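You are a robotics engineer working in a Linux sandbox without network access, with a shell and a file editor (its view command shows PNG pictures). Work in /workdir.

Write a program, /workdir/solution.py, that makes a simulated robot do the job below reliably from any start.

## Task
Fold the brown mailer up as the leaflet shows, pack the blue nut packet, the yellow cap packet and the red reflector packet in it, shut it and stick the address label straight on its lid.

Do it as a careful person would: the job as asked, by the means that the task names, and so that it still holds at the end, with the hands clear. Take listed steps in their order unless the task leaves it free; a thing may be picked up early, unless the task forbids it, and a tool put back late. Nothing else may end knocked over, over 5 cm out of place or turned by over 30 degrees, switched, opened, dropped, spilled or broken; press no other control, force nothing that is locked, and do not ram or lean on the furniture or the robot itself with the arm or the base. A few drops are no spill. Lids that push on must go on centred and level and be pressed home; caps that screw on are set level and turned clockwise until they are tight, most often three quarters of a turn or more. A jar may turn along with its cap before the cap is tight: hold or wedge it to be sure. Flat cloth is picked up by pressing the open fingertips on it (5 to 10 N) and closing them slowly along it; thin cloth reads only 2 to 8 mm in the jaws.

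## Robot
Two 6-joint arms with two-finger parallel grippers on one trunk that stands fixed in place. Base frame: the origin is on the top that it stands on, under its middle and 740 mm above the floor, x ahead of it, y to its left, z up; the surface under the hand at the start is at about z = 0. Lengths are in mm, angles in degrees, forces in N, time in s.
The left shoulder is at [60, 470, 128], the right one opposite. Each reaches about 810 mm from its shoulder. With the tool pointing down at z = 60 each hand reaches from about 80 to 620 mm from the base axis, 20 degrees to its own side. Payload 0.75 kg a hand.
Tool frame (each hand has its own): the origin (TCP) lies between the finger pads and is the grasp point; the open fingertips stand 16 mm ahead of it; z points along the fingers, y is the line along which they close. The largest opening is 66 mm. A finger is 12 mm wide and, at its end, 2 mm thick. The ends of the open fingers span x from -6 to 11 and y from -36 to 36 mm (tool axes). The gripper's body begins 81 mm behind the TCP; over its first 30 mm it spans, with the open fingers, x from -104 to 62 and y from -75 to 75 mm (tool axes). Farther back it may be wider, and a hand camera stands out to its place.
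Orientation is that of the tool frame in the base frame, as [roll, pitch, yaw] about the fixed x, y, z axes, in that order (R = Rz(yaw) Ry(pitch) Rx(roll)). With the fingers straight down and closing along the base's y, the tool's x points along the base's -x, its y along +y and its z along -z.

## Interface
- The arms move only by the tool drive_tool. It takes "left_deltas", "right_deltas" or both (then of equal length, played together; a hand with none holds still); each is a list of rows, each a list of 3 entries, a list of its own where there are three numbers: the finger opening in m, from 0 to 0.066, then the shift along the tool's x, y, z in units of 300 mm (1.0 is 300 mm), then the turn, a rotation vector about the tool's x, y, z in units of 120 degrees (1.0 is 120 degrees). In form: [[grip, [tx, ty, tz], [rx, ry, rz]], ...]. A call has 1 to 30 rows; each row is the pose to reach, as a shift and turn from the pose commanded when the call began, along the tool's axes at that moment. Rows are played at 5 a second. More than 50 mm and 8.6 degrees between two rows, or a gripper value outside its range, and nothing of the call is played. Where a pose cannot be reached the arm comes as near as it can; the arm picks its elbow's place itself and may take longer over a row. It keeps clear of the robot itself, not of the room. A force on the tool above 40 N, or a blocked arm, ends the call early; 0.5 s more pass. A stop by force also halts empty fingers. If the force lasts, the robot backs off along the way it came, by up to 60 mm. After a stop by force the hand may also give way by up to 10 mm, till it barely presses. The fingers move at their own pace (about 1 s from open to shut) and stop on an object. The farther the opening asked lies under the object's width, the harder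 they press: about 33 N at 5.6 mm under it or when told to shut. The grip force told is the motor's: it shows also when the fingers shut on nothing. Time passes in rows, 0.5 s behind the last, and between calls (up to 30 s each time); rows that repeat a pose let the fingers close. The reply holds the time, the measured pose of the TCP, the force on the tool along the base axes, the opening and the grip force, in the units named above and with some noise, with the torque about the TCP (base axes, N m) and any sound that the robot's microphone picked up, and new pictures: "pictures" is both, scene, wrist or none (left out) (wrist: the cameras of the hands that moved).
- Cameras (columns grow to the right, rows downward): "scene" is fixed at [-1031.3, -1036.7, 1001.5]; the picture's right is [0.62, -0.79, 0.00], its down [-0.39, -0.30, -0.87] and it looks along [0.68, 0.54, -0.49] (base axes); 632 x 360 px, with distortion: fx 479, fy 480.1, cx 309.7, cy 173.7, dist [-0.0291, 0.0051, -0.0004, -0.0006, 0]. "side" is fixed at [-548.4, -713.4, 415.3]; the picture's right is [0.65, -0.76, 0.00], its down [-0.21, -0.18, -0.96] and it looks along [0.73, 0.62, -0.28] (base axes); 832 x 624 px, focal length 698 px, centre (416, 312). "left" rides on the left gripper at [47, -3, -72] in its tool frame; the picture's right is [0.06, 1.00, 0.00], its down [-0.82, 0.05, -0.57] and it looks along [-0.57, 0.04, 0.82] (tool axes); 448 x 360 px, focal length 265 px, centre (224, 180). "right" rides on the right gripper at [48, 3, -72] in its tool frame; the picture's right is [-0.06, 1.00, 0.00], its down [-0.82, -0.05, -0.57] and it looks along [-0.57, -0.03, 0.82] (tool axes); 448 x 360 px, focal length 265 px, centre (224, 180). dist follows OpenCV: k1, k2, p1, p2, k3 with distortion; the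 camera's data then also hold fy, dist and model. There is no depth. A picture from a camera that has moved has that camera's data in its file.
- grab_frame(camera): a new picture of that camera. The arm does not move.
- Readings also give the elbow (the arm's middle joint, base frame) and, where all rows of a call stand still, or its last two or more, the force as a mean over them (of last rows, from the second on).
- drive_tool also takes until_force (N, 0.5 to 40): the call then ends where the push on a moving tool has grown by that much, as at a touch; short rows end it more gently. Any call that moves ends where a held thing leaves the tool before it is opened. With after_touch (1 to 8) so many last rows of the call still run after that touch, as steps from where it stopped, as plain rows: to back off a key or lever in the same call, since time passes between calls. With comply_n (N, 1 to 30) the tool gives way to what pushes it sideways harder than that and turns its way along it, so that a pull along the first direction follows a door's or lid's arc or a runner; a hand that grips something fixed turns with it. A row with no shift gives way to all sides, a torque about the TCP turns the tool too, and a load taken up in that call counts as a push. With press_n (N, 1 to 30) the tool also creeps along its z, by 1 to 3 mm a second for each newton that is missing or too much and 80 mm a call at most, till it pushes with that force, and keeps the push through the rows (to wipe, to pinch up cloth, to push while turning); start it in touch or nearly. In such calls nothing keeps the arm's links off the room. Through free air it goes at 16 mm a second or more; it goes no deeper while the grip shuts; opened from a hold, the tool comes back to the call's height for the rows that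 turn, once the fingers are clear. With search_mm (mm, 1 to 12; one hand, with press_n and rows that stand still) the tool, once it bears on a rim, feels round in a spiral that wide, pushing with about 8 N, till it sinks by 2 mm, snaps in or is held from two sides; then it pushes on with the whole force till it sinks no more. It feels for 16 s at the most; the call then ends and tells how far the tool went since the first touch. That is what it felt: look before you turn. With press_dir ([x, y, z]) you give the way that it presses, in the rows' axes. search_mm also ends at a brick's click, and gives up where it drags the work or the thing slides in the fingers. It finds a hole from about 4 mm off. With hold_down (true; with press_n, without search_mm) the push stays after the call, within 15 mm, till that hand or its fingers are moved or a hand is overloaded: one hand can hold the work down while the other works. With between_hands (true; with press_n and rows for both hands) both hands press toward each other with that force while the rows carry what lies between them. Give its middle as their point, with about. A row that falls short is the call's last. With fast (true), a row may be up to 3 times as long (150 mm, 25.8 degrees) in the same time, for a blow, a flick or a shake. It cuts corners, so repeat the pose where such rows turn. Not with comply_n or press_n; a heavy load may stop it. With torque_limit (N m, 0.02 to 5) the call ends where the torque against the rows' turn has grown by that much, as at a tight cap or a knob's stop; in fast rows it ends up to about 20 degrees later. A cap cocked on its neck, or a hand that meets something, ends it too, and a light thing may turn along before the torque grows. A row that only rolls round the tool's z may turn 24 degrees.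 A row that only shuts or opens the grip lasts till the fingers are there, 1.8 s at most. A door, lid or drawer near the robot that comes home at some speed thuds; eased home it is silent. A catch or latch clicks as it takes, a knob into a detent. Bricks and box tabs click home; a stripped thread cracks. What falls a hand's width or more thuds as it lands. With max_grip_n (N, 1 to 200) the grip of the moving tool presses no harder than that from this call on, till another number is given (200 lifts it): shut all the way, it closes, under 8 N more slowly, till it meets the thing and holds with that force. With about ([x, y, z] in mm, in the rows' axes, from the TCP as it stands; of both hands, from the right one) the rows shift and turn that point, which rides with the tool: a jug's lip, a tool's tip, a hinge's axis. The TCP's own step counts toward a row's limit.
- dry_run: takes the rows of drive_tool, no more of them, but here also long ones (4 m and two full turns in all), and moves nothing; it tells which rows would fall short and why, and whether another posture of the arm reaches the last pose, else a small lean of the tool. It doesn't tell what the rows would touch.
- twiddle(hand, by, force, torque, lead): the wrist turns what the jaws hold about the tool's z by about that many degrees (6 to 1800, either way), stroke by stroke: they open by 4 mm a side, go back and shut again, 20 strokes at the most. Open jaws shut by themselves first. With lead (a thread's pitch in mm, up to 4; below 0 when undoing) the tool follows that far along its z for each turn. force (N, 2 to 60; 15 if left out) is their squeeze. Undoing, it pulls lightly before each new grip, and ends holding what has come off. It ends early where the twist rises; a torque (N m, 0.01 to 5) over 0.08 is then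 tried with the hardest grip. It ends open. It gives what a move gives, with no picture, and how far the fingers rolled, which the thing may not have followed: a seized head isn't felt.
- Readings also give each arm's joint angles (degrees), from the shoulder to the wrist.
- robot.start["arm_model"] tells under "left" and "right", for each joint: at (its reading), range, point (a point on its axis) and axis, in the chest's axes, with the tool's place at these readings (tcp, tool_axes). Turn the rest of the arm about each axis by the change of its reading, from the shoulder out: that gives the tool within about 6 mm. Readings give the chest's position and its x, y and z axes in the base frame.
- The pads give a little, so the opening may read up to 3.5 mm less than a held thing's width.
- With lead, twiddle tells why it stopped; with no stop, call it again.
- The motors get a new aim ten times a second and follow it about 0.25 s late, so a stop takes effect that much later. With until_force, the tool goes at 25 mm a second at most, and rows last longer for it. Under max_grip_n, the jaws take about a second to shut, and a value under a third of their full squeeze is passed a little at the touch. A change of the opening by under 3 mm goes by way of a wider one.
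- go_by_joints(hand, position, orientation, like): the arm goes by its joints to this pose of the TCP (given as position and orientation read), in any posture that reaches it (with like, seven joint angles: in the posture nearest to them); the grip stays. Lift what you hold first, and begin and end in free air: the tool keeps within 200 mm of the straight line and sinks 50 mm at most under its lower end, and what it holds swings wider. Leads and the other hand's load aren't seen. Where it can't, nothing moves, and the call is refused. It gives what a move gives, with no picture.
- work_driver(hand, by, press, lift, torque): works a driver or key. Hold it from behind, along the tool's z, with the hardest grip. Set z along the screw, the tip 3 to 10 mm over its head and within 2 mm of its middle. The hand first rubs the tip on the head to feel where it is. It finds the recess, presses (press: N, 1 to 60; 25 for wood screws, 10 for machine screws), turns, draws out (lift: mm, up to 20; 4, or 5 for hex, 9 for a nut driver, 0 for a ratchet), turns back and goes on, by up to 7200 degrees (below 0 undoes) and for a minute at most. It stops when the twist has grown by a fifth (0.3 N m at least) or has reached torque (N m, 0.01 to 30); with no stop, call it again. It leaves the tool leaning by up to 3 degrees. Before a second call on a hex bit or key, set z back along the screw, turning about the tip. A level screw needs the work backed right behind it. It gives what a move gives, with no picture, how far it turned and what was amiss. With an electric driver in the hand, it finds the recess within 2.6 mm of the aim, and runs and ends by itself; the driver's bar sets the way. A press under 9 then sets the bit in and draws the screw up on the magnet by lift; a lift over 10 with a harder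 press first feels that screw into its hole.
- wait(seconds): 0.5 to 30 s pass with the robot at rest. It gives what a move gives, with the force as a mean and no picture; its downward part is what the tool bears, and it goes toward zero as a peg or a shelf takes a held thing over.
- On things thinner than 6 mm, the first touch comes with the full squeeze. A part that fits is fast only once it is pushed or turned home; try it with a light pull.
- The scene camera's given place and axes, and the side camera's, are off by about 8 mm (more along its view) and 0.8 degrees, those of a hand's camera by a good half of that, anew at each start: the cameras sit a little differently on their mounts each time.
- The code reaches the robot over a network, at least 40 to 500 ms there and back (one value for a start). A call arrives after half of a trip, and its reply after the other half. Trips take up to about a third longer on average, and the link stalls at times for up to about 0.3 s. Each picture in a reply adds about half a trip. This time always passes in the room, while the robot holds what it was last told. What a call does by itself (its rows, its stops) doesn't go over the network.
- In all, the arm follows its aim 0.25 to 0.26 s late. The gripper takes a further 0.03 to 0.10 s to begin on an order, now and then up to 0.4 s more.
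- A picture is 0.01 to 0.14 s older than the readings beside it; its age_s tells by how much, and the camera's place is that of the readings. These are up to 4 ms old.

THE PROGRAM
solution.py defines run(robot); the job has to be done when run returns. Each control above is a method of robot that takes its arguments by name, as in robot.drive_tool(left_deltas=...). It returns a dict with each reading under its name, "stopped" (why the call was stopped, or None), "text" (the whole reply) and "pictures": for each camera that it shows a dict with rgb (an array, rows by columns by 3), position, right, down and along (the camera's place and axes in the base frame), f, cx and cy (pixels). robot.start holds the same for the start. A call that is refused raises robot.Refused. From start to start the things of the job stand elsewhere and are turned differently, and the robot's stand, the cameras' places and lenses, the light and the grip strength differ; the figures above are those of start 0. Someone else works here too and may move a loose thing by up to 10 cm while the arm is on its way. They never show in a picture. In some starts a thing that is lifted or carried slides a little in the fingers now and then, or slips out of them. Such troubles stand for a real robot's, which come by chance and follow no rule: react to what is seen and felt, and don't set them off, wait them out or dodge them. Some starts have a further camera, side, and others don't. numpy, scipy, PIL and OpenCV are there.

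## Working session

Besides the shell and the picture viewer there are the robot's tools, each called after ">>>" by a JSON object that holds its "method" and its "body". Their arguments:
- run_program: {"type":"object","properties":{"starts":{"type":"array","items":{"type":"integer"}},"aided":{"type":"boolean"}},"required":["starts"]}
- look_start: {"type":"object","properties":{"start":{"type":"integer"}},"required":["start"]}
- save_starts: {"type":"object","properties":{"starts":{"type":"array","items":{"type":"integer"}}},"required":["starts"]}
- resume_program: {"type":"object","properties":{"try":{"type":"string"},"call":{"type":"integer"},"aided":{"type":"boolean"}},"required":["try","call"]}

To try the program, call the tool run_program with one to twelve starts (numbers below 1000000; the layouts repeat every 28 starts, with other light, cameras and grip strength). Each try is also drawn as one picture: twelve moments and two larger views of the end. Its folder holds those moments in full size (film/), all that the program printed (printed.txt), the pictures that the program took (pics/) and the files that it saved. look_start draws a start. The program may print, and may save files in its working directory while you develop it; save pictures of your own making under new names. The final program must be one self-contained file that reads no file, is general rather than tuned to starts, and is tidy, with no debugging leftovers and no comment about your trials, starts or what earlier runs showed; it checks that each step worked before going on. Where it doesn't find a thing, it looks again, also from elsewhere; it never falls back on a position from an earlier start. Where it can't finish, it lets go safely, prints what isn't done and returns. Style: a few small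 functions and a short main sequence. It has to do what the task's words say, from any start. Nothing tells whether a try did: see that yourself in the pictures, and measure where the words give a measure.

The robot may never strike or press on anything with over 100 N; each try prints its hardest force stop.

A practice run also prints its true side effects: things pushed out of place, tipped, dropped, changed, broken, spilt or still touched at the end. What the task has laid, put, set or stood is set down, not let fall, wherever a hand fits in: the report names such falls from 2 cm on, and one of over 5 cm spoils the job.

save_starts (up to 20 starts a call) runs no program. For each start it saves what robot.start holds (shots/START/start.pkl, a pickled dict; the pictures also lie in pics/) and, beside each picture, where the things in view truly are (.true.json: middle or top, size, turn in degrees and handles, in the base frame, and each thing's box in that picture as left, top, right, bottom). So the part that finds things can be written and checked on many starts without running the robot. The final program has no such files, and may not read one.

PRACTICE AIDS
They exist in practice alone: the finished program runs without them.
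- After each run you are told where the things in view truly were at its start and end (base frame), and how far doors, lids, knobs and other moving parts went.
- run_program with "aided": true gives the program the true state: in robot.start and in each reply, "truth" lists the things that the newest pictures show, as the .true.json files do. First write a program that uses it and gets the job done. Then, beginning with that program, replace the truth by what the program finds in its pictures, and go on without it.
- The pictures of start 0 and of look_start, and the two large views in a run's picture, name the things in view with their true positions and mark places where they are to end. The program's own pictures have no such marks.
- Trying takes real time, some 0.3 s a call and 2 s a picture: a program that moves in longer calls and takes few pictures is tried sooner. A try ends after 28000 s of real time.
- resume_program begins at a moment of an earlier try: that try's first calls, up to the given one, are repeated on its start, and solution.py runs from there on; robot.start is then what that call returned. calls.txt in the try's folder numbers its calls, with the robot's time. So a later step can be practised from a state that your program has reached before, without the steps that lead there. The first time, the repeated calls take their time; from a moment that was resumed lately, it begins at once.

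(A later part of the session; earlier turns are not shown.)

View /workdir/pics/m.png

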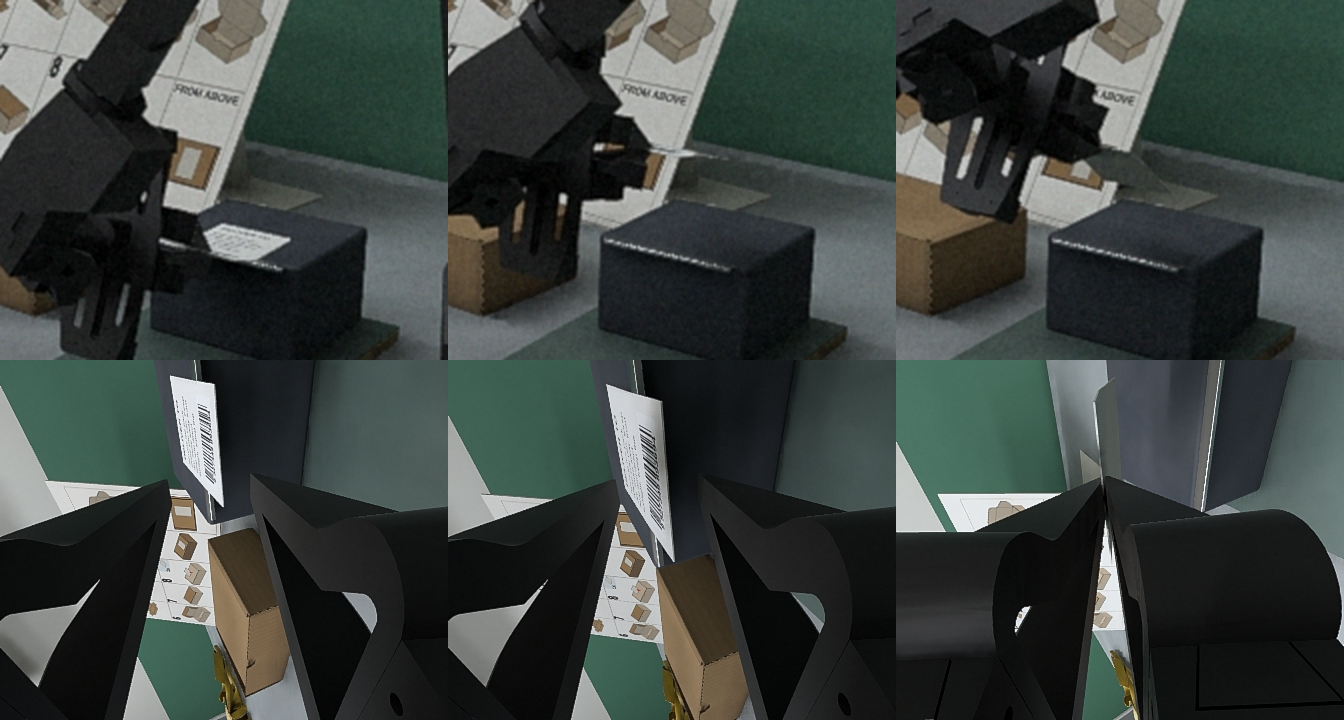

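```bash
cd /workdir; ls dev; wc -l dev/*.py; ls runs | tail -5
```

```text
arm.py
bot0.py
box.py
bundle.py
chk.py
dbg.py
dry.py
e1.py
e10.py
e2.py
e3.py
e4.py
e5.py
e6.py
e7.py
e8.py
e9.py
fing.py
flat.py
geo.py
kin0.py
lib0.py
mk.sh
mont.py
ops.py
rect.py
rect2.py
t.py
  155 dev/arm.py
   36 dev/bot0.py
   44 dev/box.py
   50 dev/bundle.py
   77 dev/chk.py
   64 dev/dbg.py
   38 dev/dry.py
   14 dev/e1.py
   34 dev/e10.py
   37 dev/e2.py
   21 dev/e3.py
   30 dev/e4.py
   16 dev/e5.py
   33 dev/e6.py
   31 dev/e7.py
   31 dev/e8.py
    3 dev/e9.py
   59 dev/fing.py
   64 dev/flat.py
  128 dev/geo.py
   21 dev/kin0.py
   46 dev/lib0.py
   15 dev/mont.py
  514 dev/ops.py
   35 dev/rect.py
   24 dev/rect2.py
    7 dev/t.py
 1627 total
040_start0
041_start0
042_start0
043_start0
044_start0
```

```bash
cd /workdir; cat dev/geo.py dev/box.py dev/arm.py
```

```text
import re
from typing import NamedTuple

import cv2
import numpy as np
from scipy.optimize import least_squares
from scipy.spatial.transform import Rotation

# ---------------------------------------------------------------- geometry (mm, degrees)

AXES = {'x': (1., 0., 0.), 'y': (0., 1., 0.), 'z': (0., 0., 1.)}


def unit(v):
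    v = np.asarray(v, float)
    return v / np.linalg.norm(v)


def turn(axis, degrees, about=(0, 0, 0)):
    """The 4x4 transform that turns about an axis through a point."""
    T = np.eye(4)
    T[:3, :3] = cv2.Rodrigues(unit(AXES[axis] if isinstance(axis, str) else axis) * np.radians(degrees))[0]
    T[:3, 3] = about - T[:3, :3] @ about
    return T


def shift(x, y, z):
    T = np.eye(4)
    T[:3, 3] = x, y, z
    return T


def twist(v):
    """The transform of three shifts and a rotation vector."""
    T = shift(*v[:3])
    T[:3, :3] = cv2.Rodrigues(np.radians(v[3:6]))[0]
    return T


def untwist(T):
    return np.r_[T[:3, 3], np.degrees(Rotation.from_matrix(T[:3, :3]).as_rotvec())]


def inv(T):
    return np.linalg.inv(T)


def apply(T, points):
    return np.asarray(points, float) @ T[:3, :3].T + T[:3, 3]


def planar(x, y, yaw):
    return shift(x, y, 0) @ turn('z', yaw)


def blend(A, B, share):
    T = A @ twist(np.r_[0, 0, 0, untwist(inv(A) @ B)[3:] * share])
    T[:3, 3] = A[:3, 3] + (B[:3, 3] - A[:3, 3]) * share
    return T


# ---------------------------------------------------------------- the arms

SHOULDER = {'left': (60, 470, 127.9), 'right': (60, -470, 127.9)}
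UPPER_ARM, ELBOW_OFFSET, FOREARM, HAND = 300., 59.55, 300., 199.75
JOINT_LOW = np.array([-175, -104, 2, -175, -105, -175])
JOINT_HIGH = np.array([175, 70, 178, 175, 126, 175])


def links(side, q):
    """The frames of the six joints and, last, of the tool."""
    steps = (shift(*SHOULDER[side]) @ turn('z', q[0]), turn('y', q[1]),
             shift(ELBOW_OFFSET, 0, UPPER_ARM) @ turn('y', q[2]), turn('z', q[3]),
             shift(0, 0, FOREARM) @ turn('y', q[4]), turn('z', q[5]), shift(0, 0, HAND))
    frames = [steps[0]]
    for step in steps[1:]:
        frames.append(frames[-1] @ step)
    return frames


def forward(side, q):
    return links(side, q)[-1]


def joints_for(side, T, near=None):
    """The joint angles that put the tool at T, or None where it is out of reach."""
    w = T[:3, 3] - HAND * T[:3, 2] - SHOULDER[side]
    upper, dist = np.hypot(UPPER_ARM, ELBOW_OFFSET), np.linalg.norm(w)
    cos = (dist ** 2 - upper ** 2 - FOREARM ** 2) / (2 * upper * FOREARM)
    if abs(cos) >= 1:
        return None
    bend, slant = np.arccos(cos), np.arctan2(ELBOW_OFFSET, UPPER_ARM)
    lean = np.arctan2(np.hypot(w[0], w[1]), w[2]) - np.arctan2(FOREARM * np.sin(bend), upper + FOREARM * cos)
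    q = np.degrees([np.arctan2(w[1], w[0]), lean - slant, bend + slant])
    M = (turn('z', q[0]) @ turn('y', q[1] + q[2]))[:3, :3].T @ T[:3, :3]
    a, b, c = np.degrees([np.arctan2(M[1, 2], M[0, 2]), np.arccos(np.clip(M[2, 2], -1, 1)),
                          np.arctan2(M[2, 1], -M[2, 0])])
    options = [np.r_[q, a, b, c], np.r_[q, a % 360 - 180, -b, c % 360 - 180]]
    q = options[0] if near is None else min(options, key=lambda o: np.abs(o - near).sum())
    return q if np.all(q > JOINT_LOW) and np.all(q < JOINT_HIGH) else None


def read_joints(reply, side):
    q = np.delete(reply[side + '_joint angles'], 2)
    return q * (-1, 1, 1, -1, 1, -1) if side == 'left' else q


def read_pose(reply, side):
    T = shift(*reply[side + '_position'])
    T[:3, :3] = Rotation.from_euler('xyz', reply[side + '_orientation'], degrees=True).as_matrix()
    return T


def camera_pose(picture):
    T = shift(*picture['position'])
    T[:3, :3] = Rotation.from_matrix(np.array([picture['right'], picture['down'], picture['along']]).T).as_matrix()
    return T


def project(picture, points):
    """Pixels of points given in the camera's frame."""
    return points[..., :2] / np.maximum(points[..., 2:], 1.) * picture['f'] + (picture['cx'] - .5, picture['cy'] - .5)


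def rays(picture, pixels):
    xy = (np.asarray(pixels, float) - (picture['cx'] - .5, picture['cy'] - .5)) / picture['f']
    return np.concatenate([xy, np.ones_like(xy[..., :1])], -1)


# ---------------------------------------------------------------- the mailer
# Its frame lies on the table under the middle of the base; x runs to the lid, y to the left.

CARD = 3.


def mirrored(half):
    return half + [(x, -y) for x, y in reversed(half)]


def build_panels():
    """name: (parent, a point of its crease, the crease's axis, outline on the flat blank)."""
    ear = [(58.5, 94.7), (58.5, 143), (62, 147), (97, 147), (110.5, 123), (112.5, 94.7)]
    notch = [(-115.5, 10), (-111, 9), (-107, 5.5), (-105.5, 0.1)]
    panels = {
        'base': (None, None, None, mirrored([(-56.5, 98), (56.5, 98)])),
        'front': ('base', (-56.5, 0), (0, 1, 0), mirrored(notch[::-1] + [(-115.5, 94.7), (-56.5, 94.7)])),
        'back': ('base', (56.5, 0), (0, -1, 0), mirrored([(56.5, 94.7), (115.5, 94.7)])),
        'lid': ('back', (115.5, 0), (0, -1, 0), mirrored([(115.5, 87), (225, 87)])),
        'tuck': ('lid', (225, 0), (0, -1, 0), mirrored([(225, 83), (257, 83), (267, 80.3), (274.3, 73), (277, 63)]))}
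    for s, sign in (('left', 1), ('right', -1)):
        for name, parent, crease, outline in (
                ('front ear', 'front', 94.7, [(-x, y) for x, y in ear[::-1]]),
                ('back ear', 'back', 94.7, ear),
                ('wing', 'lid', 87, [(116.5, 87), (120, 103), (130, 116), (145, 128), (165, 137), (200, 137), (218, 87)]),
                ('outer', 'base', 98, [(-56.5, 98), (-56.5, 157), (56.5, 157), (56.5, 98)]),
                ('top', s + ' outer', 157, [(-53, 157), (-53, 163.7), (53, 163.7), (53, 157)]),
                ('inner', s + ' top', 163.7, [(-53, 163.7), (-49.5, 221), (49.5, 221), (53, 163.7)])):
            panels[s + ' ' + name] = (parent, (0, sign * crease), (sign, 0, 0), [(x, sign * y) for x, y in outline[::sign]])
    return panels


PANELS = build_panels()


def panel_frames(angles):
    """For each panel, the transform from the flat blank to its folded place."""
    frames = {'base': np.eye(4)}
    for name, (parent, point, axis, _) in PANELS.items():
        if parent:
            frames[name] = frames[parent] @ turn(axis, angles.get(name, 0), np.r_[point, CARD / 2])
    return frames


# ---------------------------------------------------------------- moving the arms

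SIDES = ('left', 'right')
DOWN = np.diag([-1., 1., -1., 1.])
TIP = np.array([3.4, 0, 16.3])          # the middle of the shut fingertips, in the tool frame
OPEN = 66.
JOINT_AXES = (2, 1, 1, 2, 1, 2)
STIFFNESS = np.array([200., 340, 320, 60, 120, 40])     # N m a radian


class Trouble(Exception):
    """A step has not worked."""


def droop_and_drag(side, q):
    """How far each joint sags under the arm's weight, and how far friction lets it trail its command."""
    frames = links(side, q)
    out = frames[0][:3, 0]
    weights = ((7.8, frames[1], (20, 0, 200)), (3.1, frames[2], (0, 0, 100)), (4., frames[3], (0, 0, 250)),
               (10., frames[5], (-18, 0, 93)))
    shoulder, elbow = (sum(w * (apply(F, c) - frames[j][:3, 3]) @ out for w, F, c in weights[j - 1:]) / 1000
                       for j in (1, 2))
    return np.array([0, .09 * shoulder, .11 * elbow, 0, 0, 0]), np.array([.18, .1 + .063 * abs(shoulder), .47, .2, .26, .2])


class Aim(NamedTuple):
    """What a hand is to do: its true pose, its opening and the force (N, base axes) that its fingertips exert."""
    pose: np.ndarray
    grip: float
    push: np.ndarray


class Arm:
    """One arm. Its poses are where the tool truly is: the readings, corrected by the joints' offsets."""

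    def __init__(self, side, reply):
        self.side, self.offsets, self.bearing = side, np.zeros(6), 0.
        self.read(reply)
        self.command, self.way = read_pose(reply, side), np.zeros(6)
        self.aim = Aim(self.pose, min(self.gap, OPEN), np.zeros(3))

    def read(self, reply):
        q = read_joints(reply, self.side)
        fine = joints_for(self.side, read_pose(reply, self.side), q)
        self.q = fine if fine is not None and np.abs(fine - q).max() < .5 else q
        self.gap, self.force = reply[self.side + '_finger_gap'], np.array(reply[self.side + '_contact_force'])

    @property
    def pose(self):
        return forward(self.side, self.q + self.offsets)

    @property
    def goal(self):
        return self.aim.pose

    def joints(self, aim, near):
        """The joint readings that reach a pose, with what the joints yield under the push added."""
        q = joints_for(self.side, aim.pose, near)
        if q is None:
            raise Trouble(f'the {self.side} hand cannot reach {aim.pose[:3, 3].round()}')
        tip = apply(aim.pose, TIP + (0, self.bearing, 0))
        torques = [np.cross(tip - F[:3, 3], aim.push) @ F[:3, k] for F, k in zip(links(self.side, q), JOINT_AXES)]
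        return q - self.offsets + np.degrees(np.array(torques) / 1000 / STIFFNESS)

    def commands(self, aims):
        """For each aim, the command that brings the soft arm there, and the way its joints last moved."""
        q, way, out = self.joints(self.aim, self.q), self.way, []
        for aim in aims:
            last, q = q, self.joints(aim, q)
            way = np.clip(way + (q - last) / .2, -1, 1)
            droop, drag = droop_and_drag(self.side, q)
            out.append((forward(self.side, q - droop + drag * way), way))
        return out

    def learn(self, share):
        """In free air: take what is left between aim and reading into the idea of the command."""
        droop, drag = droop_and_drag(self.side, self.q)
        self.command = blend(self.command, forward(self.side, self.q - droop + drag * self.way), share)

    def track(self, path, grip=None, push=None, mm=30, degrees=6):
        """Rows along a path of poses; a pose may come as (pose, push) or (pose, push, grip)."""
        start, rows = self.aim._replace(grip=self.aim.grip if grip is None else grip), []
        for point in path:
            T, force, gap = (*point, None)[:3] if isinstance(point, tuple) else (point, push, None)
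            end = Aim(T, start.grip if gap is None else gap, start.push if force is None else np.array(force, float))
            way = untwist(inv(start.pose) @ T)
            n = int(np.ceil(max(1, np.linalg.norm(way[:3]) / mm, np.linalg.norm(way[3:]) / degrees,
                                np.linalg.norm(end.push - start.push) / 4)))
            rows += [Aim(blend(start.pose, T, i / n), end.grip, start.push + (end.push - start.push) * i / n)
                     for i in range(1, n + 1)]
            start = end
        return rows


class Rig:
    def __init__(self, robot):
        self.robot, self.reply, self.clicks = robot, robot.start, 0
        self.arms = {side: Arm(side, robot.start) for side in SIDES}
        self.left, self.right = self.arms.values()

    def take(self, reply):
        self.reply = reply
        self.clicks += str(reply.get('heard')).count('click')
        for arm in self.arms.values():
            arm.read(reply)
        return reply

    def play(self, tracks, pictures='none', **options):
        """Plays {arm: aims}, one row each. Returns why it was stopped, if it was."""
        count = max(map(len, tracks.values()))
        for first in range(0, count, 30):
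            rows, plans = {}, {}
            for arm, track in tracks.items():
                aims = (track + track[-1:] * count)[first:min(first + 30, count)]
                plans[arm] = aims, arm.commands(aims)
                moves = [untwist(inv(arm.command) @ C) for C, _ in plans[arm][1]]
                rows[arm.side + '_deltas'] = [[aim.grip / 1000, (m[:3] / 300).tolist(), (m[3:] / 120).tolist()]
                                              for aim, m in zip(aims, moves)]
            last = first + 30 >= count
            stopped = self.take(self.robot.drive_tool(pictures=pictures if last else 'none', **rows, **options))['stopped']
            for arm, (aims, commands) in plans.items():
                if stopped:
                    self.after_stop(arm, aims, commands, stopped)
                else:
                    arm.aim, (arm.command, arm.way) = aims[-1], commands[-1]
            if stopped:
                print(stopped)
                return stopped
        return None

    def after_stop(self, arm, aims, commands, why):
        found = re.search(r'row (\d+)', why)
        row = min(int(found.group(1)), len(aims)) - 1 if found else len(aims) - 1
        here, end = read_pose(self.reply, arm.side), commands[row][0]
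        begin = commands[row - 1][0] if row else arm.command
        line = end[:3, 3] - begin[:3, 3]
        share = np.clip((here[:3, 3] - begin[:3, 3]) @ line / max(line @ line, 1e-6), -2, 1)
        arm.command = blend(begin, end, share) if "row's line" in why else here
        arm.aim, arm.way = Aim(arm.pose, aims[row].grip, np.zeros(3)), commands[row][1]

    def move(self, paths, grip=None, push=None, mm=30, degrees=6, free=False, **options):
        """Moves {arm: path}; the hands start together."""
        stopped = self.play({arm: arm.track(path, grip, push, mm, degrees) for arm, path in paths.items()}, **options)
        if free and not stopped:
            for arm in paths:
                arm.learn(.5)
        return stopped

    def go(self, arm, *path, **options):
        return self.move({arm: path or [arm.goal]}, **options)

    def wait(self, seconds):
        self.take(self.robot.wait(seconds=seconds))
```

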